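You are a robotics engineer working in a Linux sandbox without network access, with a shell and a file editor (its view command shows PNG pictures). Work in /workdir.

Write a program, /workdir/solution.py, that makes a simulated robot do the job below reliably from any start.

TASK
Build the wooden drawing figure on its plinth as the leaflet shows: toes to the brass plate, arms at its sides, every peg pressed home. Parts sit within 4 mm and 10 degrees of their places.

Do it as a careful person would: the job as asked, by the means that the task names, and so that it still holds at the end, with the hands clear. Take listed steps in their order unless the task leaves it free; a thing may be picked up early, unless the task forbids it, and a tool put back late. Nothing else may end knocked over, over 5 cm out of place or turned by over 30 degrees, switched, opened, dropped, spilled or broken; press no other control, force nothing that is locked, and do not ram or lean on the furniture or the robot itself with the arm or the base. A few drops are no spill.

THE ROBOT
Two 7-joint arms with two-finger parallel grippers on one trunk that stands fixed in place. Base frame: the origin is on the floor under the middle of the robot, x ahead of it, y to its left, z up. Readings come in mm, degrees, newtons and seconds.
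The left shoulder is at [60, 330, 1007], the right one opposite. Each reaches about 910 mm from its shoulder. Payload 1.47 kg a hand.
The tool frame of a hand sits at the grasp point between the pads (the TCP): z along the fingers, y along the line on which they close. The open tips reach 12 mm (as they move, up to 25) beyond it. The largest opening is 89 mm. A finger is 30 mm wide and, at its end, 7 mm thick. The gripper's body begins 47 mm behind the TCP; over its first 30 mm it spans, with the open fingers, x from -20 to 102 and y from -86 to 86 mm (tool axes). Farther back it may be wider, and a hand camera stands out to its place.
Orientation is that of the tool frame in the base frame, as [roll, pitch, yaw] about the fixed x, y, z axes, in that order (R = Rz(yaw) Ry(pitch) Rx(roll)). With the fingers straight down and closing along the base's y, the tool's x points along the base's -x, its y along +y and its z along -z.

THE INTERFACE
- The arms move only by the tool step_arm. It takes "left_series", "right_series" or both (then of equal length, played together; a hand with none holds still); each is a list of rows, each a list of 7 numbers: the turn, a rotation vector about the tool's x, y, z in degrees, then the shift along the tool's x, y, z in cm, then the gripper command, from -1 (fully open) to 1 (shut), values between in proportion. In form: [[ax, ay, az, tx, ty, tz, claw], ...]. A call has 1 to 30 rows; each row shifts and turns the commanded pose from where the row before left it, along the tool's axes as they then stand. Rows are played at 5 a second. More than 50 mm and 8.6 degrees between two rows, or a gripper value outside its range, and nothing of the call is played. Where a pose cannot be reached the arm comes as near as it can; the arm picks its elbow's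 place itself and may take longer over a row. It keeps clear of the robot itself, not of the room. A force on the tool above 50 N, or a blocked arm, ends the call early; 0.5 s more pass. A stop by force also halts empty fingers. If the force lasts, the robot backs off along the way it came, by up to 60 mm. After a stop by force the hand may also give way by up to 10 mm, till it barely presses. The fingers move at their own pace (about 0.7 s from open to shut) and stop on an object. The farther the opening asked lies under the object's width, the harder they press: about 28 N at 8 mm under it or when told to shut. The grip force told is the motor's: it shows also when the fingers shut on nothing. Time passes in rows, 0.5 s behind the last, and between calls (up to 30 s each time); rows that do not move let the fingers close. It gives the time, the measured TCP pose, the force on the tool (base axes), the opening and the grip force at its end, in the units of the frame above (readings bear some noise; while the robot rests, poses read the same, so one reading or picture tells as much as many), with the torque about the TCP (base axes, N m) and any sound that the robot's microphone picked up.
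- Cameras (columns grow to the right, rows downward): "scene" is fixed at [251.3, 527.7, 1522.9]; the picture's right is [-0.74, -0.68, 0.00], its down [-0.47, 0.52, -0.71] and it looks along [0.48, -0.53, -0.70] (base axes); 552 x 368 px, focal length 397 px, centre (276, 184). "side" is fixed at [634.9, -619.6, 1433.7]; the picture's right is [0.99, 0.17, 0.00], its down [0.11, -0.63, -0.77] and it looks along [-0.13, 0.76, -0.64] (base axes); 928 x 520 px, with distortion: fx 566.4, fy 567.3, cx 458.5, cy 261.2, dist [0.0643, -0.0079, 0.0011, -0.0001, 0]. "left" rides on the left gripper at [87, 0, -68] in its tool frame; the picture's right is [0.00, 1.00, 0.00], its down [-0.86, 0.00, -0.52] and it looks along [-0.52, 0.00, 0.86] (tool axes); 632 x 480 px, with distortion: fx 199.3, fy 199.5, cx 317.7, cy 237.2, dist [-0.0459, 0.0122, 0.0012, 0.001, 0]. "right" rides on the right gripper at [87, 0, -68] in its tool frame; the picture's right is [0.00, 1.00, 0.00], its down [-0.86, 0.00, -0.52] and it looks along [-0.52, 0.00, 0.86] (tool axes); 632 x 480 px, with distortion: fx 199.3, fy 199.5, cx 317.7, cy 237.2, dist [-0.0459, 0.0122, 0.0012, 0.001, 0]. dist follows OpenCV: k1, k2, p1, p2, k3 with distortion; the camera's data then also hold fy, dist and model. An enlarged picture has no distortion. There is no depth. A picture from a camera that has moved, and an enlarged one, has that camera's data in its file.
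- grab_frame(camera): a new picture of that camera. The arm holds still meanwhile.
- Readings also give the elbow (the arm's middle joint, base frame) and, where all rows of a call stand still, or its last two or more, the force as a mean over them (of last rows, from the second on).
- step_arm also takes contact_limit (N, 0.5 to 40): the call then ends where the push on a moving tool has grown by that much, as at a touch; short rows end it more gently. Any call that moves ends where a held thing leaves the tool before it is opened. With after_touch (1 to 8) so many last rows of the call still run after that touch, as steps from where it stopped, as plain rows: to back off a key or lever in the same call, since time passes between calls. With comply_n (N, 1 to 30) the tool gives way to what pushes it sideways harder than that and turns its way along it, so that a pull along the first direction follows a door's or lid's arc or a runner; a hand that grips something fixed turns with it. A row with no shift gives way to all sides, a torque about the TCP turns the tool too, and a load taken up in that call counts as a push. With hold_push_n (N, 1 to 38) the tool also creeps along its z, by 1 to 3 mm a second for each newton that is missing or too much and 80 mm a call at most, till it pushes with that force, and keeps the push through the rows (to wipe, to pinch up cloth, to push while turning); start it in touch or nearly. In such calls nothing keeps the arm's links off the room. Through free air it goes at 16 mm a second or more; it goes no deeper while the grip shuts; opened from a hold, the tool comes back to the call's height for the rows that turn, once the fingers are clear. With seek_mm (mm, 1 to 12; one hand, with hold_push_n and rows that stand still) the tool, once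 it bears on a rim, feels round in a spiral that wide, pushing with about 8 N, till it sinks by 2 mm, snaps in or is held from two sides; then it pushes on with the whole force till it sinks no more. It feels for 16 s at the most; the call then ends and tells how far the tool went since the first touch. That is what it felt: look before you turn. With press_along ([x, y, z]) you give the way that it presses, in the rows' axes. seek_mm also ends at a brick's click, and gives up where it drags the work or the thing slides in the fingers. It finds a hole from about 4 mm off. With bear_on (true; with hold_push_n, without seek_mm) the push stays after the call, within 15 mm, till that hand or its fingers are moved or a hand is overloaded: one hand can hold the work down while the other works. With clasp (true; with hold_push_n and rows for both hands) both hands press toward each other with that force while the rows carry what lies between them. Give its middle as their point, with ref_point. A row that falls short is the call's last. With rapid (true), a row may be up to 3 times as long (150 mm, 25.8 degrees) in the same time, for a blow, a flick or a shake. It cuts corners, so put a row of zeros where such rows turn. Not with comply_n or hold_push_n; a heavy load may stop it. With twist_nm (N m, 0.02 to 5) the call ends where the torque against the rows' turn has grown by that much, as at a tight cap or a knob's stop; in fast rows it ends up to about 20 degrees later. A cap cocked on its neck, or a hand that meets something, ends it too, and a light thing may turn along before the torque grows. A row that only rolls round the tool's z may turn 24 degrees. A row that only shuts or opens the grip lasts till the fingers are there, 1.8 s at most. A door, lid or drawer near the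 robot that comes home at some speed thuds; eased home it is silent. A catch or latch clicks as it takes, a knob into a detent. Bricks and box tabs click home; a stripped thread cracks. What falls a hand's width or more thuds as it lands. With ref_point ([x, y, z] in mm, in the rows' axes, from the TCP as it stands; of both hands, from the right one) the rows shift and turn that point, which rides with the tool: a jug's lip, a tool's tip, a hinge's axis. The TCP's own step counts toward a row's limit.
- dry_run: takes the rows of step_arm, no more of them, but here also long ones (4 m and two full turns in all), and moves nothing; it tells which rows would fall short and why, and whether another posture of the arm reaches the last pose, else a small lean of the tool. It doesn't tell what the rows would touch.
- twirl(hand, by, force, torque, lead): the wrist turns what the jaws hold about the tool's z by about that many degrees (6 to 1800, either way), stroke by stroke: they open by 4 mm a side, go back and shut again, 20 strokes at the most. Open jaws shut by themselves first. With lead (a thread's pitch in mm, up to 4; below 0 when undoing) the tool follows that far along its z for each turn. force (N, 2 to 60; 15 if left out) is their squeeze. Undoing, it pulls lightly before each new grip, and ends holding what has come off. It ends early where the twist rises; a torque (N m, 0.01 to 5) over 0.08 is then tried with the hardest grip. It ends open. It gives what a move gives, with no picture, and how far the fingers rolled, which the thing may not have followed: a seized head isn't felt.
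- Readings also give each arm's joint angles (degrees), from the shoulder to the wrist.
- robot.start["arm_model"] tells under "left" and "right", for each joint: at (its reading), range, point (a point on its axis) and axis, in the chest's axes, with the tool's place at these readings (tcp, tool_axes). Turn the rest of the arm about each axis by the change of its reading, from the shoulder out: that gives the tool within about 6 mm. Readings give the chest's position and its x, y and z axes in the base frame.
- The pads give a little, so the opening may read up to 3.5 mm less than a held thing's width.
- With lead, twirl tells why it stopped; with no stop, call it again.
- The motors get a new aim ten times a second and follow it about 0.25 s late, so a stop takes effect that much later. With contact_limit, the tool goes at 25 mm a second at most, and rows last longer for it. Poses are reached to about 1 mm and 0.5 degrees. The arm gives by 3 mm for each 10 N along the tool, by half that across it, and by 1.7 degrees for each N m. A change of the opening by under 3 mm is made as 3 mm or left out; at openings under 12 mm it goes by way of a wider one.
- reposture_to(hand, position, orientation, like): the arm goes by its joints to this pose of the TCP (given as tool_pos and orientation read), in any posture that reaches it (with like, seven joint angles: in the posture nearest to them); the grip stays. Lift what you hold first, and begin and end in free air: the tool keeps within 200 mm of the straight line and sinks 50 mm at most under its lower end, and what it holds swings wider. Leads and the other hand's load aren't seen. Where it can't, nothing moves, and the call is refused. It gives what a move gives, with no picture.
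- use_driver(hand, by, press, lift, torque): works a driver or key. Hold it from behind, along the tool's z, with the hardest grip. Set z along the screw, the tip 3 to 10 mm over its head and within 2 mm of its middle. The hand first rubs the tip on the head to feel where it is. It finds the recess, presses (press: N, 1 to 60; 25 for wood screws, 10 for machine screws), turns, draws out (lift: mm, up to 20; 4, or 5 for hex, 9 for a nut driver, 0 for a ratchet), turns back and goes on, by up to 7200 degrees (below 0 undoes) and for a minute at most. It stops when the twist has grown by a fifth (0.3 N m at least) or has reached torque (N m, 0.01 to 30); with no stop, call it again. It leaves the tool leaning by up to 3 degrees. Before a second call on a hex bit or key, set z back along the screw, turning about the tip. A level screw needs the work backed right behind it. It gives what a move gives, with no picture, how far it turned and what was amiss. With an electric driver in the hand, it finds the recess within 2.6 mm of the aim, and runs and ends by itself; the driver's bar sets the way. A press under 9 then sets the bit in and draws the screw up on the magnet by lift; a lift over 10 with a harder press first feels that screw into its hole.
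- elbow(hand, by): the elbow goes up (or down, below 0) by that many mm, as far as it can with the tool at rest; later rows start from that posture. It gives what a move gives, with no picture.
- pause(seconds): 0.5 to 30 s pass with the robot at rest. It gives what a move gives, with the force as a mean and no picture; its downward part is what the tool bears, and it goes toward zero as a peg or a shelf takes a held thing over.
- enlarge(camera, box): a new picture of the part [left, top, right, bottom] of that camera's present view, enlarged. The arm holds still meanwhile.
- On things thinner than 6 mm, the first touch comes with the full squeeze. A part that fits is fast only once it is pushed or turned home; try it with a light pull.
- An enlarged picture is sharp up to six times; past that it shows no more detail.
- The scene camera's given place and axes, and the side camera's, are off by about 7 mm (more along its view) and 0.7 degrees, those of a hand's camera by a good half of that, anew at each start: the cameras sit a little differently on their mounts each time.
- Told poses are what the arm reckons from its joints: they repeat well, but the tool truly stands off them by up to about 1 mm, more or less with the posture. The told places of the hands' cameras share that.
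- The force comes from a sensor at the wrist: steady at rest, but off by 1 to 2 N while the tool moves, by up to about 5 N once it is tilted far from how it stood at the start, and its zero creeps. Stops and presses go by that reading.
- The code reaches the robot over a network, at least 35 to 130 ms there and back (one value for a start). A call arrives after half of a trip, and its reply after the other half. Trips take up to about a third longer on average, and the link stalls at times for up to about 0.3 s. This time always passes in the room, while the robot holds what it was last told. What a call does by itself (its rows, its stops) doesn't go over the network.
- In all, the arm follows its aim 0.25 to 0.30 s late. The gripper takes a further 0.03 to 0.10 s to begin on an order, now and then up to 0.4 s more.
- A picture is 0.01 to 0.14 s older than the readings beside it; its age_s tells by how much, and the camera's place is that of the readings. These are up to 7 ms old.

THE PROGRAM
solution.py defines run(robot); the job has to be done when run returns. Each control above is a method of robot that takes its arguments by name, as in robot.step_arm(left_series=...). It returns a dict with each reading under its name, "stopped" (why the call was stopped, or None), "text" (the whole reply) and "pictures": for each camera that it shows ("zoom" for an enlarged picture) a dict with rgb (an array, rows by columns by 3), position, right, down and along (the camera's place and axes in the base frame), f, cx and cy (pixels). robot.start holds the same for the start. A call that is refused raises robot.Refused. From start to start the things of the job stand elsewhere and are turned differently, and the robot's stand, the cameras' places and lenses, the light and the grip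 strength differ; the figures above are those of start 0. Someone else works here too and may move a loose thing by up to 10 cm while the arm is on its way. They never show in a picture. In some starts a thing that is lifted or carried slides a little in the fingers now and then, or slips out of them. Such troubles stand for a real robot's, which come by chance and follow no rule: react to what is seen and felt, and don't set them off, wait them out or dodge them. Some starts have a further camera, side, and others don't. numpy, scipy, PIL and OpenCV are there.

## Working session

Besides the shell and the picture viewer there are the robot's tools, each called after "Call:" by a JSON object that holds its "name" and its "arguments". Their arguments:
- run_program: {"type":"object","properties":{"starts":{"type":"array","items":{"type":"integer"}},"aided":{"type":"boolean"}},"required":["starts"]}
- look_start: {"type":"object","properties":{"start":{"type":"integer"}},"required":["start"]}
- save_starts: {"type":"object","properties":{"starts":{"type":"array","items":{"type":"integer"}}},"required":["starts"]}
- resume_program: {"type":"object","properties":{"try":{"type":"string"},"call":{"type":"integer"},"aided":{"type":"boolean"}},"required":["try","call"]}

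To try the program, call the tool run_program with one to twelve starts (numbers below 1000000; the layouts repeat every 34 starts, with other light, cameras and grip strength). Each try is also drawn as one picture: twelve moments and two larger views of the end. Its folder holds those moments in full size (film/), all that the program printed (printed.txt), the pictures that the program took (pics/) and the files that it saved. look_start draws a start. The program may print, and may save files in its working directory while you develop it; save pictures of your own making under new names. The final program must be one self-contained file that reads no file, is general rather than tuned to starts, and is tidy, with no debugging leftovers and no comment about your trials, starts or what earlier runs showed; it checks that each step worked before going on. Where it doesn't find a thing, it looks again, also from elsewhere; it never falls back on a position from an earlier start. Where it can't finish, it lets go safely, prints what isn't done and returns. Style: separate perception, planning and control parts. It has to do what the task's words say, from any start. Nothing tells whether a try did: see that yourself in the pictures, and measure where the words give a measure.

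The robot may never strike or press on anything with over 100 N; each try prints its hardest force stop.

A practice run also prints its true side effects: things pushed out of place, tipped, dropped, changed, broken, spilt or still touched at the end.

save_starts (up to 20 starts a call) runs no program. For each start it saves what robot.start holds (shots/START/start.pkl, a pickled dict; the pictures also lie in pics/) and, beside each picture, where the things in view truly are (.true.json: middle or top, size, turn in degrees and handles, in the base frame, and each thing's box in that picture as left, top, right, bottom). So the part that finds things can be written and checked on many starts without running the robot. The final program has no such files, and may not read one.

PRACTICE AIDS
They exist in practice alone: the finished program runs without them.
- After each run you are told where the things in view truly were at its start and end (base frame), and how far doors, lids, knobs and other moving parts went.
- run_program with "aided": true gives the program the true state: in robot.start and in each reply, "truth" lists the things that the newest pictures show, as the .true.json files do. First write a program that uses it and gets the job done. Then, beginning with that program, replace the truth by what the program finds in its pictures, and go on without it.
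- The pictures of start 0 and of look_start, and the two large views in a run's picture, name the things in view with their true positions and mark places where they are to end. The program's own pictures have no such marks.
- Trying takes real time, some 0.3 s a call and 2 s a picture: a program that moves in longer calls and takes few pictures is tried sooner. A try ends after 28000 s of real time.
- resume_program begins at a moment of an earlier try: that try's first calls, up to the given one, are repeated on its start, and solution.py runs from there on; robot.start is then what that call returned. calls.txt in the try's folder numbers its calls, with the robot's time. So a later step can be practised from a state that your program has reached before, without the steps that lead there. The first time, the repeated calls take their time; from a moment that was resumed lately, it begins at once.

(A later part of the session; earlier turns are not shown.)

View /workdir/runs/027_start14/film.png

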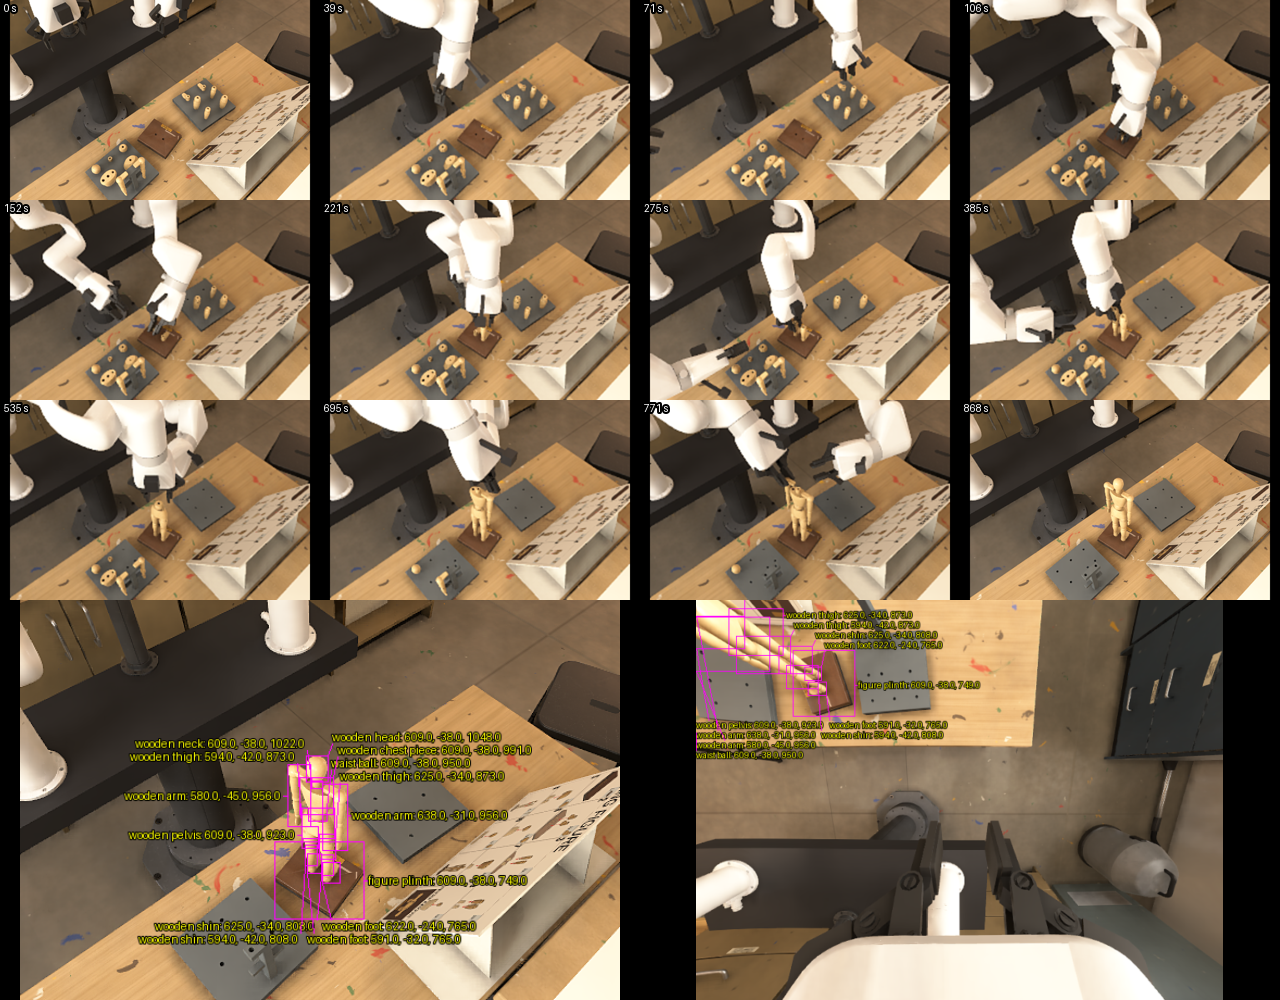

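```bash
cd /workdir; ls; wc -l src/*.py; cat src/90_job.py
```

```text
dev
pics
runs
shots
solution.py
src
start0
    95 src/00_head.py
   132 src/10_shapes.py
   100 src/20_kit.py
   174 src/30_robot.py
   104 src/40_view.py
   168 src/42_fit.py
   198 src/44_search.py
   214 src/46_scene.py
   147 src/60_space.py
   399 src/70_grips.py
   149 src/80_hand.py
   123 src/85_rig.py
   388 src/90_job.py
  2391 total


class Job:
    """Builds the figure step by step, checking each move, and tries anew after a setback."""

    TRIES = 3  # for each step
    SEEN = 0.4  # the agreement from which a part counts as being where it is expected
    SEARCH = [0 * Z, 0 * Z] + [1.8 * bearing(angle) for angle in (0, 180, 60, 240, 120, 300)]  # aims around a hole

    def __init__(self, robot):
        self.rig = Rig(robot)
        self.hands = self.rig.hands
        self.scene = None
        self.pressed = {"plinth"}  # the places whose pegs are home
        self.doubts = []  # parts that may have moved a little
        self.lost = True  # whether the whole table has to be looked over
        self.surveys = 0
        self.failed_grips = []

    def run(self):
        for shape in dict.fromkeys(step.shape for step in STEPS):
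            steps, self.failed_grips = [step for step in STEPS if step.shape is shape], []
            for _ in range(self.TRIES * len(steps) + 1):
                waiting = [step for step in steps if step.name not in self.pressed]
                if not waiting:
                    break
                try:
                    self.update(steps)
                    self.advance(max(waiting, key=self._urgency))
                except Setback as setback:
                    print(f"{shape.name}: {setback}")
                    self.recover()
            else:
                break
        self.finish()

    def _urgency(self, step):
        """Of two like steps, one that is begun comes first, then the one farther from the robot."""
        return step.name in self.scene.figure, self.scene.target(step)[0, 3]

    def advance(self, step):
        if step.name not in self.scene.figure:
            planner = Planner(self.scene, step)
            parts = [part for part in self.scene.loose if part.shape is step.shape]
            if not parts:
                raise Setback("it was not found")
            part, stance, only_move = planner.pick(parts, self.failed_grips)
            if part is None:
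                self.lost = True
                raise Setback("there is no way to take it")
            hand = self.pick_up(part, stance, only_move)
            if only_move:
                return self.lay_down(hand)
            self.insert(*self.ready_to_place(hand, step), step)
        if step.name not in self.pressed:
            self.press_from_above(step)
        print(f"{step.name}: pressed home")

    # ---- looking

    def _map(self, without=()):
        self.rig.relief = Relief(self.scene.things(without))

    def update(self, steps):
        """Brings the scene up to date as far as is needed."""
        while self.doubts and not self.lost:
            part = self.doubts.pop()
            self.lost = not self.inspect(part.middle, [part.shape])
        if not self.lost:
            wanted = any(step.name not in self.scene.figure for step in steps)
            self.lost = wanted and not any(part.shape is steps[0].shape for part in self.scene.loose)
        if self.lost:
            self.survey()
        self._map()

    def survey(self):
        """Looks over the whole table and then closely at each part that seems to lie about."""
        rig, before = self.rig, self.scene
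        rig.relief = Relief(UNSEEN + (before.things() if before else []))
        views = rig.tour(min(25 * self.surveys, 60))
        self.surveys += 1
        fingers = [] if before else [rig.fingers(side) for side in SIDES]
        survey = Survey(views)
        scene = survey.fixtures(fingers)
        if scene is None:
            raise Setback("the plinth or a board was not found")
        survey.known_parts(scene, before, self.pressed)
        settle(scene.things([scene.leaflet]), views, loose_views=views, fingers=fingers)
        self.scene, self.doubts, self.lost = scene, [], False
        self._map()
        for guess in survey.strays(scene, 10):
            if scene.missing() and not covered(guess.middle, scene.loose):
                self.inspect(guess.middle, scene.missing())

    def inspect(self, point, shapes):
        """Looks at a place from two sides, and enters the part that lies there in the scene."""
        rig, known, views = self.rig, self.scene.things(), []
        probes = point + 9 * np.array([X, -X, Y, -Y, Z])
        span = 50 + 2.2 * max(shape.radius for shape in shapes)
        for side in SIDES if point[1] > 0 else SIDES[::-1]:
            rig.park(other(side))
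            while len(views) < 2 and rig.observe(side, probes, known, (40, 55, 70), [view.eye for view in views]):
                views.append(rig.picture(side, point, span))
            if len(views) == 2:
                break
        score, part = max((match_near(shape, point, views, known) for shape in set(shapes)), key=lambda pair: pair[0])
        if score < 0.6 or any(overlap(part, thing) > 3 for thing in known):
            return False
        self.scene.loose.append(part)
        self._map()
        return True

    def measure_hold(self, hand, views):
        """Finds how the part really sits in the fingers."""
        part = hand.part
        if not hand.holds(hand.hold.width) and hand.opening < 3:
            raise Setback("it slipped out of the fingers")
        if fit_held(part, hand.tool, views, self.scene.things()) < self.SEEN:
            raise Setback("it does not show in the fingers")
        hand.hold.tool = inverse(part.pose) @ hand.tool

    def _own_view(self, hand):
        part = hand.part
        centre = part.middle if hand.shape is not ARM else place(part.pose, (12, 0, -20))
        return self.rig.picture(hand.side, centre, min(2 * hand.shape.radius, 80) + 35)

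    # ---- handling

    def pick_up(self, part, stance, rough):
        rig, hand, expected = self.rig, self.hands[stance.side], part.pose
        rig.withdraw(hand.side)
        hand.grip(stance.opening)
        rig.come_over(hand.side, stance.tool, 40)
        hand.rest()
        view = rig.picture(hand.side, part.middle, 2 * part.shape.radius + 35)
        self.scene.loose.remove(part)
        self.doubts.append(part)
        score = recheck(part, [view], self.scene.things())
        distance, angle = unlike(part.shape, part.pose, expected)
        if score < self.SEEN or distance > 3.5 or angle > 10:
            raise Setback("it is not where it was seen")
        tool = corrected(stance.tool, part.pose @ inverse(expected))
        self.failed_grips.append(stance.grip)
        hand.move(shifted(tool, (hand.aim[2, 3] - tool[2, 3]) * Z))
        if hand.creep(tool, 5):
            if hand.tool[2, 3] > tool[2, 3] + 2:
                raise Setback("the fingers met something on their way down")
            hand.glide(shifted(hand.aim, 1.5 * Z))
        hand.grip(0)
        if not (hand.holds(stance.grip.width) or rough and hand.opening > 0.5 * stance.grip.width):
            hand.grip(stance.opening)
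            raise Setback("the fingers did not take it as planned")
        hand.shape, hand.hold = part.shape, Grip(stance.grip.tool, stance.grip.width)
        self.doubts.remove(part)
        self._map()
        if hand.glide(shifted(hand.aim, (PEG + 4) * Z), 4, contact_limit=12):
            raise Setback("it did not come up freely")
        if part.shape is ARM:
            hand.move(shifted(tool, doorstep(ARM, part.pose)))
        rig.withdraw(hand.side)
        if hand.opening < 3:
            raise Setback("it slipped out of the fingers")
        if rough:
            self.failed_grips.pop()
        return hand

    def lay_down(self, hand):
        """Lays the held part on a free spot of the table, where it is looked at anew."""
        tool = laying(self.scene, hand.side, hand.hold, hand.shape, hand.tool[:3, 3])
        if tool is None:
            raise Setback("there is no free spot for it")
        self.rig.come_over(hand.side, tool)
        if hand.creep(tool):
            hand.glide(shifted(hand.aim, 1.0 * Z))
        self.doubts.append(hand.part)
        self.let_go(hand, 10)
        self.rig.withdraw(hand.side)

    @staticmethod
    def let_go(hand, gap):
        hand.grip(max(hand.opening, hand.hold.width) + gap)
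        hand.shape = hand.hold = None

    def ready_to_place(self, hand, step):
        """Passes the part to the other hand where that is needed. Gives the hand that is to place it, and its stance."""
        planner = Planner(self.scene, step)
        self.measure_hold(hand, [self._own_view(hand)])
        for _ in range(4):
            stance = planner.placing(hand.side, hand.hold)
            if stance is not None and planner.goal.workable(stance):
                return hand, stance
            meeting = planner.handover(hand.side, hand.hold)
            if meeting is None:
                break
            hand = self.hand_over(hand, meeting)
        raise Setback("it can't be placed from this grip")

    def hand_over(self, giver, meeting):
        """Gives the hand that holds the part afterwards: still the giver, if the part has slid too far for the plan."""
        rig, taker, grip = self.rig, self.hands[other(giver.side)], meeting.grip

        def grasp(back):
            return giver.part.pose @ grip.tool @ pose(None, -back * Z)

        rig.withdraw(taker.side)
        taker.grip(grip.width + Handover.GAP)
        rig.travel(giver.side, meeting.joints[giver.side])
        rig.travel(taker.side, taker.linkage.follow(meeting.joints[taker.side], grasp(Handover.RUN_UP)), make_way=False)
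        start = taker.aim
        try:
            for back in (55, 22):
                taker.move(grasp(back))
                span = min(2 * giver.shape.radius, 80) + 35
                self.measure_hold(giver, [rig.picture(taker.side, grasp(-15)[:3, 3], span), self._own_view(giver)])
                if Handover.gaps(giver.hold, Handover.extents(grip, -1)[None])[0] < 0.5:
                    return giver
            if taker.creep(grasp(0)) and apart(taker.tool, grasp(0))[0] > 1.5:
                raise Setback("the hands met before the part was reached")
            taker.grip(0)
            if not taker.holds(grip.width):
                raise Setback("the second hand did not take it")
            taker.shape, taker.hold = giver.shape, Grip(grip.tool, grip.width)
            self.let_go(giver, Handover.GAP - 3)
            giver.move(giver.aim @ pose(None, -Handover.RUN_UP * Z))
        finally:
            if taker.shape is None:
                taker.grip(grip.width + Handover.GAP)
                taker.glide(start)
        self.measure_hold(taker, [self._own_view(taker)])
        return taker

    # ---- building

    def _seated_tool(self, hand, step):
        """The tool pose that puts the held part into its place."""
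        held = hand.part.pose
        frames = likenesses(step.shape, self.scene.target(step), held)
        return min(frames, key=lambda frame: apart(frame, held)[1]) @ hand.hold.tool

    def _sight(self, hand, step, sides):
        """Measures the held part and its place in the same pictures. Tells whether the part showed well.

        Beside the hand's own camera, the other one looks from where it is watching and from so many new sides."""
        rig, scene, part, watcher = self.rig, self.scene, hand.part, other(hand.side)
        hole, figure = scene.target(step)[:3, 3], list(scene.figure.values())
        probes = np.vstack([hole + 7 * np.array([X, -X, Y, -Y]) + Z, place(part.pose, np.outer((-7, -3, 2, 8), Z))])
        centre, span = (hole + part.pose[:3, 3]) / 2 + 5 * Z, 80 + 25 * (step.shape.radius > 25)
        views = [rig.picture(side, centre, span) for side in (hand.side, watcher) if side == hand.side or rig.sees(side, centre)]
        for _ in range(sides):
            if rig.observe(watcher, probes, scene.things(), (12, 25, 40), [view.eye for view in views]):
                views.append(rig.picture(watcher, centre, span))
        for view in views[1:]:
            align(view, figure, scene.things() + [part])
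        score = fit_held(part, hand.tool, views, scene.things(), figure[-2:])
        fit_figure(scene, views, [part])
        if min(agreement(scene.figure[name], views, scene.things() + [part], 0.6) for name in step.bearers) < 0.3:
            self.lost = True
            raise Setback("the figure is not where it was seen")
        if score > self.SEEN:
            hand.hold.tool = inverse(part.pose) @ hand.tool
        return score > self.SEEN

    def _hover(self, hand, step, sides):
        """Lines the held part up over its hole. Gives the tool pose at which the part is home."""
        for _ in range(4):
            seen, sides = self._sight(hand, step, sides), 1
            seated = self._seated_tool(hand, step)
            if seen and np.linalg.norm((seated - hand.tool)[:2, 3]) < 4 and apart(seated, hand.tool)[1] < 4:
                return seated
            if hand.creep(shifted(seated, (PEG + 12) * Z), 6):
                raise Setback("it met something over its place")
        raise Setback("it can't be lined up with its hole")

    def _enter(self, hand, step, seated):
        """Lowers the peg into its hole, feeling for the way, and presses on it. Tells whether it went in."""
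        link, peg = self.rig.link, self.scene.target(step)[:3, 3]
        if hand.creep(shifted(seated, (PEG + 3.5) * Z), 6):
            return False
        hand.rest(2)
        unloaded, snaps = hand.force, link.snaps
        if hand.creep(shifted(seated, 1.8 * Z), 4, 2):
            hand.press(peg, unloaded, 10, seated[2, 3] + 4)
        if hand.opening < 3:
            raise Setback("it slipped out of the fingers")
        if hand.tool[2, 3] > seated[2, 3] + 5:
            return False
        if step.shape is not ARM or np.linalg.norm((place(hand.tool, 18 * Z) - peg)[:2]) < 14:
            hand.press(peg, unloaded, 22, seated[2, 3] - 2)
        if link.snaps > snaps:
            self.pressed.add(step.name)
            return True
        hand.hold.tool = inverse(shifted(hand.part.pose, max(peg[2] - hand.part.pose[2, 3], 0) * Z)) @ hand.tool
        return not self._sight(hand, step, 0) or (hand.part.pose - self.scene.target(step))[2, 3] < 4.5

    def insert(self, hand, stance, step):
        """Sets the held part's peg into its hole, presses on it and lets go."""
        rig, scene = self.rig, self.scene
        hover = shifted(stance.tool, doorstep(step.shape, stance.frame))
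        rig.come_over(hand.side, hover)
        if hand.creep(hover, 6, 5):
            self.lost = True
            raise Setback("it met something over the figure")
        for attempt, offset in enumerate(self.SEARCH):
            if attempt < 2 or attempt % 3 == 2:
                seated = self._hover(hand, step, 1 if rig.sees(other(hand.side), scene.target(step)[:3, 3]) else 2)
            if self._enter(hand, step, shifted(seated, offset)):
                break
            hand.move(shifted(hand.aim, 12 * Z))
        else:
            raise Setback("its peg did not find the hole")
        scene.figure[step.name] = Thing(step.shape, scene.target(step), scene.plinth, step.seat)
        self.let_go(hand, stance.opening - stance.grip.width)
        self._map()
        rig.withdraw(hand.side)
        self.check(step)

    def check(self, step):
        """Looks whether the part of a step stands in its place, and gives how high it stands over it."""
        rig, part = self.rig, self.scene.figure[step.name]
        joint = place(part.pose, 10 * Z)
        views = [rig.picture(side, joint, 100) for side in SIDES if rig.sees(side, joint)]
        rest = [thing for thing in self.scene.figure.values() if thing is not part]
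        for view in views:
            align(view, rest, self.scene.things())
        settle([part], views, self.scene.things(), loose_views=views, landmarks=rest)
        if step.name not in self.pressed and agreement(part, views, self.scene.things(), 0.6) < 0.3:
            del self.scene.figure[step.name]
            self.lost = True
            raise Setback("it does not stand in its place")
        return (part.pose - self.scene.target(step))[2, 3]

    def press_from_above(self, step):
        """Presses a part home with the shut fingertips."""
        rig, scene, part = self.rig, self.scene, self.scene.figure[step.name]
        top = top_of(step.shape)
        site = Site(step.shape, part.pose, scene.things([part]))
        stances = site.stances(pokes(top + 1.5 * Z), {0: 0}, exact=True, leeway=1.0).values()
        ranked = sorted(stances, key=lambda stance: stance.cost + stance.grip.cost)
        stance = next((stance for stance in ranked if site.spaces[stance.side].posture(stance.tool, None, 40)[0] is not None), None)
        if stance is None:
            raise Setback("its top can't be reached")
        hand = self.hands[stance.side]
        rig.withdraw(hand.side)
        hand.grip(0)
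        rig.come_over(hand.side, stance.tool)
        hand.rest()
        fit_figure(scene, [rig.picture(hand.side, place(part.pose, top - 15 * Z), 110)])
        tool = shifted(stance.tool, place(part.pose, top) - place(stance.frame, top))
        hand.move(shifted(tool, 8 * Z))
        hand.rest(2)
        unloaded, snaps = hand.force, rig.link.snaps
        hand.creep(shifted(tool, -1 * Z), 4, 2)
        hand.press(place(part.pose, top), unloaded, 32, tool[2, 3] - 6)
        rig.withdraw(hand.side)
        if rig.link.snaps > snaps:
            self.pressed.add(step.name)
        else:
            raise Setback("no snap was heard")

    # ---- ending

    def recover(self):
        """Gets the hands empty and into free air."""
        for hand in self.hands.values():
            try:
                if hand.shape is not None and hand.opening < 3:
                    hand.shape = hand.hold = None
                    self.lost = True
                if self.scene is not None:
                    self.rig.relief = Relief(self.scene.things() + self.doubts)
                self.rig.withdraw(hand.side)
                if hand.shape is not None:
                    self.lay_down(hand)
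            except Setback as setback:
                print(f"while recovering: {setback}")

    def finish(self):
        for side in SIDES:
            try:
                self.rig.park(side)
            except Setback as setback:
                print(f"while parking: {setback}")
        undone = [step.name for step in STEPS if step.name not in self.pressed]
        print(f"Not done: {', '.join(undone)}." if undone else "The figure is built.")


def run(robot):
    Job(robot).run()
```

```bash
cd /workdir; cat src/00_head.py src/10_shapes.py src/20_kit.py src/30_robot.py
```

```text
"""Builds the wooden drawing figure on its plinth.

The file has four parts:
  models      shapes of the kit, of the grippers and of the arms
  perception  finds and measures things by matching their outlines in the hand cameras' pictures
  planning    chooses grips, arm postures, viewpoints and free paths
  control     moves the arms, presses the pegs home and runs the job step by step

Lengths are in mm, angles in degrees, forces in N. A pose is a 4 x 4 matrix in the base frame.
"""
import functools
import itertools
from dataclasses import dataclass, field

import cv2
import numpy as np
from scipy.spatial import ConvexHull
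from scipy.spatial.transform import Rotation

X, Y, Z = np.eye(3)
SIDES = ("left", "right")
TABLE = 740.0
DOWN = np.diag([1.0, -1, -1])  # the tool with its fingers down and its camera away from the robot


def unit(v):
    return v / (np.linalg.norm(v, axis=-1, keepdims=True) + 1e-12)


def pose(rotation=None, position=None):
    result = np.eye(4)
    if rotation is not None:
        result[:3, :3] = rotation
    if position is not None:
        result[:3, 3] = position
    return result


def from_rotvec(vector):
    return cv2.Rodrigues(np.asarray(vector, float))[0]


def to_rotvec(rotation):
    return Rotation.from_matrix(rotation).as_rotvec()


def turn(axis, degrees):
    return from_rotvec(unit(np.asarray(axis, float)) * np.radians(degrees))


def turn_onto(a, b):
    """The smallest rotation that takes direction a to direction b."""
    axis = np.cross(a, b)
    if np.linalg.norm(axis) < 1e-9:
        axis = np.cross(a, X if abs(a[0]) < 0.9 else Y)
    return turn(axis, angle_between(a, b))


def angle_between(a, b):
    return np.degrees(np.arccos(np.clip(np.sum(unit(a) * unit(b), axis=-1), -1, 1)))


def bearing(degrees, elevation=0.0):
    a, e = np.radians(degrees), np.radians(elevation)
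    return np.array([np.cos(a) * np.cos(e), np.sin(a) * np.cos(e), np.sin(e)])


def heading(frame):
    return np.degrees(np.arctan2(frame[1, 0], frame[0, 0]))


def lean(frame):
    return angle_between(frame[:3, 2], Z)


def place(frame, points):
    return np.asarray(points, float) @ frame[:3, :3].T + frame[:3, 3]


def inverse(frame):
    return pose(frame[:3, :3].T, -frame[:3, :3].T @ frame[:3, 3])


def shifted(frame, shift):
    return pose(frame[:3, :3], frame[:3, 3] + shift)


def apart(a, b):
    """Distance and angle between two poses."""
    return np.linalg.norm(a[:3, 3] - b[:3, 3]), np.degrees(np.linalg.norm(to_rotvec(a[:3, :3].T @ b[:3, :3])))


def other(side):
    return SIDES[1 - SIDES.index(side)]


# ======================================================================================================================
# MODELS
# ======================================================================================================================

PEG = 8.0  # the length of the pegs


class Hull:
    """A convex solid, for lines of sight and for collisions."""

    def __init__(self, corners):
        corners = np.asarray(corners, float)
        hull = ConvexHull(corners)
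        self.corners = corners[hull.vertices]
        self.triangles = corners[hull.simplices]
        self.planes = hull.equations[np.unique(np.round(hull.equations, 4), axis=0, return_index=True)[1]]
        self.middle = (corners.min(0) + corners.max(0)) / 2
        self.radius = np.linalg.norm(corners - self.middle, axis=1).max()

    @classmethod
    def box(cls, xs, ys, zs):
        return cls(list(itertools.product(xs, ys, zs)))

    def span(self, origins, directions, margin=0.0):
        """Where rays enter and leave the solid; they miss it where the entry lies beyond the exit."""
        room = margin - (origins @ self.planes[:, :3].T + self.planes[:, 3])
        rate = directions @ self.planes[:, :3].T
        rate = np.where(np.abs(rate) < 1e-9, 1e-9, rate)
        reach = room / rate
        return np.where(rate < 0, reach, -np.inf).max(-1), np.where(rate > 0, reach, np.inf).min(-1)

    def depth(self, points):
        """How far points lie inside the solid; negative outside."""
        return -(points @ self.planes[:, :3].T + self.planes[:, 3]).max(-1)

    def skin(self, spacing):
        """Points that cover the surface."""
        points = [self.corners]
        for a, b, c in self.triangles:
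            count = int(max(np.linalg.norm(b - a), np.linalg.norm(c - a), np.linalg.norm(c - b)) / spacing * 2) + 1
            u, v = np.nonzero(np.add.outer(np.arange(count + 1), np.arange(count + 1)) <= count)
            points.append(a + np.outer(u / count, b - a) + np.outer(v / count, c - a))
        points = np.concatenate(points)
        return points[np.sort(np.unique(np.round(points / spacing), axis=0, return_index=True)[1])]


def oval(a=1.0, b=1.0, count=32):
    angles = np.arange(count) * 2 * np.pi / count
    return np.stack([a * np.cos(angles), b * np.sin(angles)], 1)


def rectangle(half_x, half_y):
    return np.array([[half_x, -half_y], [half_x, half_y], [-half_x, half_y], [-half_x, -half_y]], float)


class Piece:
    """A convex piece of a thing, given by its outlines at several levels (z, outline)."""

    def __init__(self, levels, at=(0, 0), ends=(True, True)):
        self.rings = np.array([np.c_[ring + at, np.full(len(ring), z)] for z, ring in levels])
        self.ends = ends  # whether its bottom and its top show as edges
        self.hull = Hull(self.rings[:, ::2 if self.rings.shape[1] > 16 else 1].reshape(-1, 3))

    def edges(self):
        """Each edge as its two ends and the normals of the two faces that meet there."""
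        here, after = self.rings, np.roll(self.rings, -1, axis=1)
        faces = unit(np.cross(after[:-1] - here[:-1] + after[1:] - here[1:], here[1:] - here[:-1]))
        flat = np.zeros_like(faces[:1]) + Z
        bands = np.concatenate([-flat, faces, flat])
        level = np.stack([here, after, bands[:-1], bands[1:]], 2)[0 if self.ends[0] else 1:None if self.ends[1] else -1]
        upright = np.stack([here[:-1], here[1:], np.roll(faces, 1, axis=1), faces], 2)
        return np.concatenate([level.reshape(-1, 4, 3), upright.reshape(-1, 4, 3)])


def turned(levels, at=(0, 0), ends=(True, True)):
    """A round piece from levels (z, radius), or an oval one from levels (z, half width, half depth)."""
    return Piece([(z, oval(radii[0], radii[-1])) for z, *radii in levels], at, ends)


def block(half_x, half_y, bottom, top, at=(0, 0)):
    return Piece([(z, rectangle(half_x, half_y)) for z in (bottom, top)], at)


def rounded(ring, bottom, top, radius):
    """A slab with rounded edges."""
    middle = ring.mean(0)
    half = np.abs(ring - middle).max(0)
    rise, inset = radius * np.array([0, 0.42, 1.3]), radius * np.array([1, 0.27, 0])
    levels = zip(np.r_[bottom + rise, top - rise[::-1]], np.r_[inset, inset[::-1]])
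    return Piece([(z, middle + (ring - middle) * (1 - less / half)) for z, less in levels])


class Shape:
    """A kind of thing: convex pieces, and outlines marked on its upward faces (holes, the brass plate)."""

    def __init__(self, name, pieces, marks=(), spacing=1.2, symmetry=1):
        self.name = name
        self.pieces = pieces
        self.hulls = [piece.hull for piece in pieces]
        self.symmetry = symmetry  # the number of like positions about its z; 0 for a round thing
        self.corners = np.concatenate([hull.corners for hull in self.hulls])
        self.middle = (self.corners.min(0) + self.corners.max(0)) / 2
        self.radius = np.linalg.norm(self.corners - self.middle, axis=1).max()
        self.height = self.corners[:, 2].max()
        self.girth = 1.1 * np.ptp(self.corners, axis=0).min()
        self.pegs = [hull.middle * [1, 1, 0] for hull in self.hulls if hull.corners[:, 2].min() == -PEG]
        edges, owners = [piece.edges() for piece in pieces], list(range(len(pieces)))
        for outline, at, z in marks:
            ring = np.c_[outline + at, np.full(len(outline), z)]
            up = np.zeros_like(ring) + Z
            edges.append(np.stack([ring, np.roll(ring, -1, axis=0), up, up], 1))
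            owners.append(np.argmax([hull.depth(ring).mean() for hull in self.hulls]))
        self._sample(np.concatenate(edges), np.repeat(owners, list(map(len, edges))), spacing)

    def _sample(self, edges, owners, spacing):
        lengths = np.linalg.norm(edges[:, 1] - edges[:, 0], axis=1)
        counts = np.ceil(lengths / spacing).astype(int)
        index = np.repeat(np.arange(len(edges)), counts)
        share = np.concatenate([(np.arange(count) + 0.5) / count for count in counts])[:, None]
        start, end, self.face_a, self.face_b = edges[index].transpose(1, 0, 2)
        self.owners = owners[index]
        self.points = start + share * (end - start)
        self.tangents = unit(end - start)
        self.lengths = (lengths / counts)[index]
        self.marked = (self.face_a == self.face_b).all(1) & (self.face_a[:, 2] == 1)
        self.creased = (angle_between(self.face_a, self.face_b) > 40) | self.marked

    def skin(self):
        return np.concatenate([hull.skin(2.5) for hull in self.hulls])



# The parts have their origin where the peg leaves the wood, and z upward as they stand in the figure.
def peg(at=(0, 0)):
    return turned([(-PEG, 1.8), (1.15 - PEG, 3.0), (0, 3.0)], at, (True, False))


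def hole(z, at=(0, 0), chamfer=0.9):
    return oval(3.15, 3.15, 16), at, z - chamfer


def sphere(radius, middle, bottom=None, top=None):
    limits = [np.arcsin((z - middle) / radius) if z is not None else end for z, end in ((bottom, -1.45), (top, 1.45))]
    return [(middle + radius * np.sin(a), radius * np.cos(a)) for a in np.linspace(*limits, 9)]


def limb(name, levels, ball_radius, ball_middle, height):
    return Shape(name, [turned(levels, ends=(True, False)),
                        turned(sphere(ball_radius, ball_middle, levels[-1][0], height), ends=(False, True)), peg()],
                 [hole(height)], symmetry=0)


def flattened(levels, ratio):
    return turned([(z, radius, radius * ratio) for z, radius in levels])


TOE = np.array([(4.6, -30.4), (6.6, -27.7), (9.0, -16.8), (7.4, -4.5)])
FOOT = Shape("foot", [
    turned([(0, 7.2), (2, 8.6), (9, 8.15), (11.1, 6.2)], ends=(True, False)),
    turned(sphere(8.05, 16.9, 11.1, 22), ends=(False, True)),
    rounded(np.concatenate([TOE, TOE[::-1] * [-1, 1]]), 0.4, 8.65, 0.8), peg()], [hole(22)])
SHIN = limb("shin", [(0, 5.3), (1.3, 6.3), (36.9, 9.8), (47, 9.1), (50.5, 6.9)], 9.55, 56.9, 64)
THIGH = limb("thigh", [(0, 7.05), (2.3, 9.3), (39.2, 13.1), (48, 12.3), (50.6, 8.9)], 11.55, 58, 66)
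PELVIS = Shape("pelvis", [flattened([(0, 23), (2.9, 27.8), (14, 27.3), (30.3, 21.6), (34, 18.4)], 0.635),
                          peg((16, 0)), peg((-16, 0))], [hole(34)], symmetry=2)
WAIST = Shape("waist ball", [turned(sphere(14.05, 10, 0, 20)), peg()], [hole(20)], symmetry=0)
CHEST = Shape("chest", [flattened([(0, 15.2), (3, 18.6), (42, 27.6), (51, 27.3), (54, 25.1)], 0.607)],
              [hole(54), hole(54, (18, 0)), hole(54, (-18, 0))], symmetry=2)
NECK = Shape("neck", [turned([(0, 6.05), (2, 7.5), (12, 7.0), (15, 6.4)]), peg()], [hole(15)], symmetry=0)
HEAD = Shape("head", [turned([(0, 6), (5, 10), (10, 12), (15, 13.2), (22, 14), (28, 13), (33, 9.5), (36, 5), (37.3, 0.5)]),
                      peg()], symmetry=0)
SHOULDER = (20, 0)  # where an arm's ball and limb lie, beside its peg
ARM = Shape("arm", [
    turned(sphere(9.8, 1.2), SHOULDER),
    rounded(rectangle(11.9, 6.7) + (5.3, 0), 0, 8.3, 2.2),
    turned([(-59.7, 6.1), (-23.4, 8.2), (-6, 6.7)], SHOULDER, (False, False)),
    turned([(-108, 4.7), (-76.6, 7.0), (-59.7, 6.6)], SHOULDER, (False, False)),
    turned([(-135, 2.2, 4.2), (-121.6, 3.9, 7.7), (-108, 2.0, 4.8)], SHOULDER, (True, False)), peg()])

# The plinth, the boards and the leaflet have their origin on the table. The brass plate lies toward -y.
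PLINTH_TOP, BOARD_TOP, RACK_TOP, RACK = 18.0, 17.0, 163.0, (0, 66.2)
LEG_PLACES = [(FOOT, 40, -48.5), (FOOT, -40, -48.5), (SHIN, -40, 0), (SHIN, 40, 55), (THIGH, -40, 55), (THIGH, 40, 0)]
TRUNK_PLACES = [(WAIST, -55, -58), (NECK, 0, -58), (HEAD, 55, -58), (PELVIS, -40, 0), (CHEST, 45, 0)]
PLINTH = Shape("plinth", [rounded(rectangle(60.2, 50.2), 1, PLINTH_TOP, 1), block(61.2, 51.1, 0, 3)],
               [hole(PLINTH_TOP, (16, 0), 0.6), hole(PLINTH_TOP, (-16, 0), 0.6),
                (rectangle(22.4, 5.7), (0, -42.7), PLINTH_TOP + 0.3)], spacing=2.5)
LEG_BOARD = Shape("leg board", [block(85.1, 85.1, 0, BOARD_TOP - 0.3)], [hole(BOARD_TOP, at, 0.3) for _, *at in LEG_PLACES],
                  spacing=4)
TRUNK_BOARD = Shape("trunk board", [
    block(85.1, 85.1, 0, BOARD_TOP - 0.3), block(6.8, 7.8, BOARD_TOP, RACK_TOP - 13, RACK),
    block(26.2, 8.5, RACK_TOP - 13, RACK_TOP, RACK), block(31, 6.7, 76, 84.5, RACK)],
    [hole(BOARD_TOP, at, 0.3) for shape, *at in TRUNK_PLACES if shape is not PELVIS], spacing=4)
LEAFLET = Shape("leaflet", [Piece([(0, rectangle(210.5, 96)), (265, rectangle(210.5, 2) + (0, 55))])], spacing=8)
BASES = (PLINTH, LEG_BOARD, TRUNK_BOARD)


def seat(x, y, z, degrees=0):
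    return pose(turn(Z, degrees), (x, y, z))


# Where the parts come, on the two boards.
PACKING = ([(shape, LEG_BOARD, seat(x, y, BOARD_TOP)) for shape, x, y in LEG_PLACES]
           + [(shape, TRUNK_BOARD, seat(x, y, BOARD_TOP)) for shape, x, y in TRUNK_PLACES]
           + [(ARM, TRUNK_BOARD, seat(x, RACK[1], RACK_TOP, degrees)) for x, degrees in ((18, 0), (-18, 180))])


@dataclass(eq=False)
class Step:
    """One place of the figure."""
    name: str
    shape: Shape
    seat: np.ndarray  # the part's pose on the plinth
    bearers: tuple  # the places that it is pressed into


# In the order of the leaflet.
STEPS = [
    Step("left foot", FOOT, seat(16, 0, 18), ("plinth",)),
    Step("right foot", FOOT, seat(-16, 0, 18), ("plinth",)),
    Step("left shin", SHIN, seat(16, 0, 40), ("left foot",)),
    Step("right shin", SHIN, seat(-16, 0, 40), ("right foot",)),
    Step("left thigh", THIGH, seat(16, 0, 104), ("left shin",)),
    Step("right thigh", THIGH, seat(-16, 0, 104), ("right shin",)),
    Step("pelvis", PELVIS, seat(0, 0, 170), ("left thigh", "right thigh")),
    Step("waist ball", WAIST, seat(0, 0, 204), ("pelvis",)),
    Step("chest", CHEST, seat(0, 0, 224), ("waist ball",)),
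    Step("neck", NECK, seat(0, 0, 278), ("chest",)),
    Step("left arm", ARM, seat(18, 0, 278), ("chest",)),
    Step("right arm", ARM, seat(-18, 0, 278, 180), ("chest",)),
    Step("head", HEAD, seat(0, 0, 293), ("neck",))]

FULL_OPENING = 88.8
EYE = np.array([87.0, 0.0, -68.0])  # a hand camera's place in the tool frame
EYE_AXES = np.array([[0, 1, 0], [-0.8556, 0, -0.5176], [-0.5176, 0, 0.8556]])  # its right, down and along


def fingertip(opening):
    """How far the fingers reach beyond the TCP; they swing on parallel links."""
    return np.sqrt(55 ** 2 - (opening / 2 - 8.5) ** 2) - 29.7


def finger_plates(opening):
    """The two pads and the plates behind them, as a shape to match in a picture."""
    tip, pieces = fingertip(opening), []
    for half_x, half_y, y, start, end in ((14.65, 1, 1.1, -38, -1.45), (16, 2.45, 4.55, -20, -0.2)):
        levels = [(tip + z, rectangle(half_x - less, half_y)) for z, less in ((start, 0), (end - 2.2, 0), (end, 1.8))]
        pieces += [Piece(levels, (0, sign * (opening / 2 + y)), (False, True)) for sign in (1, -1)]
    return Shape("fingers", pieces)


class Gripper:
    """The shape of a hand at one opening, in the tool frame."""

    def __init__(self, opening):
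        pad, tip = opening / 2, fingertip(opening)
        corner = [np.interp(opening, (0, 20, 40, 60, FULL_OPENING), values)
                  for values in ((53, 61, 69, 77, 86), (-39, -42, -48, -55, -67))]
        plate = [(x, y, z) for x, z in ((15.5, tip - 38), (15.5, tip - 2), (13.5, tip)) for y in (pad, pad + 7)]
        backing = list(itertools.product([8], (pad + 7, pad + 13.5), (tip - 45, tip - 9)))
        inner = [(15, y + dy, z + dz) for y, z in ((pad + 11.5, tip - 45), (20, -75)) for dy, dz in oval(8, 8, 8)]
        outer = [(7, *point) for point in ((pad + 13.5, tip - 33), corner, (corner[0], corner[1] - 14), (35, -90))]
        self.fingers = [Hull(np.concatenate([np.array(points) * [1, sign, 1], np.array(points) * [-1, sign, 1]]))
                        for points in (plate, backing, inner, outer) for sign in (1, -1)]
        self.hulls = self.fingers + self.palm()
        self.middle, self.radius = np.array([15.0, 0, -85]), 135
        self.points = np.concatenate([hull.skin(4 if n < 4 else 7) for n, hull in enumerate(self.fingers)]
                                     + [self.palm_points()])
        self.coarse = self.points[np.unique(np.round(self.points / 22), axis=0, return_index=True)[1]]

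    @staticmethod
    @functools.cache
    def palm():
        body = [(x, y, z) for xs, z in (((-20, 30), -47), ((-37, 37), -150)) for x in xs for y in (-52, 52)]
        strut = [(x + d, y, z + d) for x, z in ((36, -120), (92, -90)) for d in (-7, 7) for y in (-8, 8)]
        return [Hull(body), Hull.box((-56, -30), (-25, 25), (-121, -80)), Hull(strut + [(30, 0, -128)]),
                Hull([(92 + dx, y, -82 + dz) for dx, dz in oval(21, 21, 8) for y in (-16, 16)]),
                Hull([(*point, z) for point in oval(42, 42, 10) for z in (-150, -200)])]

    @classmethod
    @functools.cache
    def palm_points(cls):
        return np.concatenate([hull.skin(10) for hull in cls.palm()])

    @classmethod
    def at(cls, opening):
        return cls._made(int(round(min(max(opening, 0), FULL_OPENING - 1))))

    @classmethod
    @functools.cache
    def _made(cls, opening):
        return cls(opening)


def about(axis, angles):
    """Rotations about the y (1) or z (2) axis by an array of angles in radians."""
    i, j = (axis + 1) % 3, (axis + 2) % 3
    result = np.zeros(np.shape(angles) + (3, 3))
    result[..., axis, axis] = 1
    result[..., i, i] = result[..., j, j] = np.cos(angles)
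    result[..., j, i] = np.sin(angles)
    result[..., i, j] = -result[..., j, i]
    return result


class Linkage:
    """The kinematics of one arm."""

    UPPER, FORE, HAND = np.array([[52.5, 0, 293], [-77.5, 0, 342.5], [-76, 0, 246.8]])
    FLIP = np.diag([-1.0, -1, 1])
    LIMITS = np.array([(-175, 175), (-116, 118), (-175, 175), (-3, 181), (-175, 175), (-95, 178), (-175, 175)], float)
    SOFTNESS = np.array([0.7, 0.9, 1.25, 1.15, 1.0, 1.4, 1.4]) * 1e-6  # of the joints, in radians for each N mm
    RADII = np.array([75, 80, 70, 65, 75, 65, 55, 55, 68, 52, 48, 58, 52, 30, 42, 42, 24])  # of the balls that wrap it
    HAND_BALLS = np.array([(0, 0, -175), (0, 0, -115), (0, 0, -60), EYE + (3, 0, -14), (0, 48, -45), (0, -48, -45),
                           (0, 0, 0)])

    def __init__(self, side):
        self.shoulder = np.array([60.0, 330 if side == "left" else -330, 1007])
        self.signs = np.array([-1, 1, -1, 1, -1, 1, -1] if side == "left" else [1] * 7)

    def links(self, joints):
        """The rotations after joints 3, 4, 6 and 7, and the places of elbow, wrist and TCP."""
        a = np.moveaxis(np.radians(joints) * self.signs, -1, 0)
        upper = about(2, a[0]) @ about(1, a[1]) @ about(2, a[2])
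        fore = upper @ about(1, a[3])
        hand = fore @ about(2, a[4]) @ about(1, a[5])
        elbow = self.shoulder + upper @ self.UPPER
        wrist = elbow + fore @ self.FORE
        return upper, fore, hand, hand @ about(2, a[6]) @ self.FLIP, elbow, wrist, wrist + hand @ self.HAND

    def tool(self, joints):
        links = self.links(joints)
        return pose(links[3], links[6])

    def balls(self, joints):
        """The middles of the balls that wrap the arm, for an array of postures."""
        upper, fore, hand, tool, elbow, wrist, tcp = self.links(joints)
        base = np.zeros_like(elbow) + self.shoulder
        arm = [base - 140 * Z, base, base + upper @ [0, 0, 110], base + upper @ [15, 0, 200], elbow,
               elbow + fore @ [-70, 0, 80], elbow + fore @ [-77.5, 0, 170], elbow + fore @ [-77.5, 0, 255], wrist,
               wrist + hand @ [-76, 0, 5]]
        return np.concatenate([np.stack(arm, -2), tcp[..., None, :] + self.HAND_BALLS @ np.swapaxes(tool, -1, -2)], -2)

    def postures(self, target, margin=12.0, step=3.0):
        """Joint angles that reach a tool pose: one for each step of the last joint and each branch."""
        last = np.radians(np.arange(self.LIMITS[6, 0] + margin, self.LIMITS[6, 1] - margin, step))
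        hand = target[:3, :3] @ self.FLIP @ about(2, -last)
        line = target[:3, 3] - hand @ self.HAND - self.shoulder
        upper, fore, span = np.linalg.norm(self.UPPER), np.linalg.norm(self.FORE), np.linalg.norm(line, axis=1)
        cosine = (span ** 2 - upper ** 2 - fore ** 2) / (2 * upper * fore)
        bend = np.arccos(np.clip(cosine, -1, 1)) + np.arctan2(*self.UPPER[::2]) - np.arctan2(*self.FORE[::2])
        line, local = unit(line), unit(about(1, -bend) @ self.UPPER + self.FORE)
        along = np.sum(line * hand[:, :, 1], axis=1)
        across = hand[:, :, 1] - along[:, None] * line
        share = -local[:, 2] * along / (np.linalg.norm(across, axis=1) * np.abs(local[:, 0]) + 1e-9)
        keep = np.tile(np.nonzero((np.abs(cosine) < 1) & (np.abs(share) < 1))[0], 2)
        last, hand, bend, line, local, across, share = (v[keep] for v in (last, hand, bend, line, local, across, share))
        sign = np.repeat([1, -1], len(keep) // 2)
        out = share[:, None] * unit(across) + (sign * np.sqrt(1 - share ** 2))[:, None] * np.cross(line, unit(across))
        z = local[:, 2:] * line + np.abs(local[:, :1]) * out
        x = local[:, :1] * line - np.sign(local[:, :1]) * local[:, 2:] * out
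        forearm = np.stack([x, np.cross(z, x), z], -1)
        arm, wrist = forearm @ about(1, -bend), np.swapaxes(forearm, 1, 2) @ hand
        roll, pitch = np.arctan2(-wrist[:, 0, 1], wrist[:, 1, 1]), np.arctan2(-wrist[:, 2, 0], wrist[:, 2, 2])
        joints = np.concatenate([np.stack([
            np.arctan2(flip * arm[:, 1, 2], flip * arm[:, 0, 2]), flip * np.arccos(np.clip(arm[:, 2, 2], -1, 1)),
            np.arctan2(flip * arm[:, 2, 1], -flip * arm[:, 2, 0]), bend, roll, pitch, last], 1) for flip in (1, -1)])
        joints = np.degrees(joints) * self.signs
        return joints[self.slack(joints) > margin]

    def slack(self, joints):
        """How far the joint that is nearest to one of its ends is from it."""
        return np.minimum(joints - self.LIMITS[:, 0], self.LIMITS[:, 1] - joints).min(-1)

    def jacobian(self, joints):
        *_, tool, _, _, tcp = self.links(joints + np.vstack([np.zeros(7), np.eye(7) * 0.01]))
        return np.c_[tcp[1:] - tcp[0], to_rotvec(tool[1:] @ tool[0].T)].T / np.radians(0.01)

    def follow(self, joints, target):
        """The posture that results when the tool is led straight to a pose nearby; None where it can't follow."""
        scale = np.array([1, 1, 1, 200, 200, 200])
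        for _ in range(40):
            now = self.tool(joints)
            error = np.r_[target[:3, 3] - now[:3, 3], to_rotvec(target[:3, :3] @ now[:3, :3].T)] * scale
            size = np.linalg.norm(error)
            if size < 0.2:
                return joints
            jacobian = self.jacobian(joints) * scale[:, None]
            step = jacobian.T @ np.linalg.solve(jacobian @ jacobian.T + 100 * np.eye(6), error * min(1, 30 / size))
            joints = joints + np.degrees(step)
            if self.slack(joints) < 6:
                break
        return None

    def give(self, joints, force, at):
        """The shift and the rotation vector by which the tool gives way to a force that acts at a point."""
        tool, jacobian = self.tool(joints), self.jacobian(joints)
        moment = np.cross(at - tool[:3, 3], force)
        motion = jacobian @ (self.SOFTNESS * (jacobian.T @ np.r_[force, moment]))
        lengthwise = tool[:3, 2] * (tool[:3, 2] @ force)
        return motion[:3] + 0.32 * lengthwise + 0.18 * (force - lengthwise), motion[3:] + 2.6e-5 * moment


LINKAGES = {side: Linkage(side) for side in SIDES}
```

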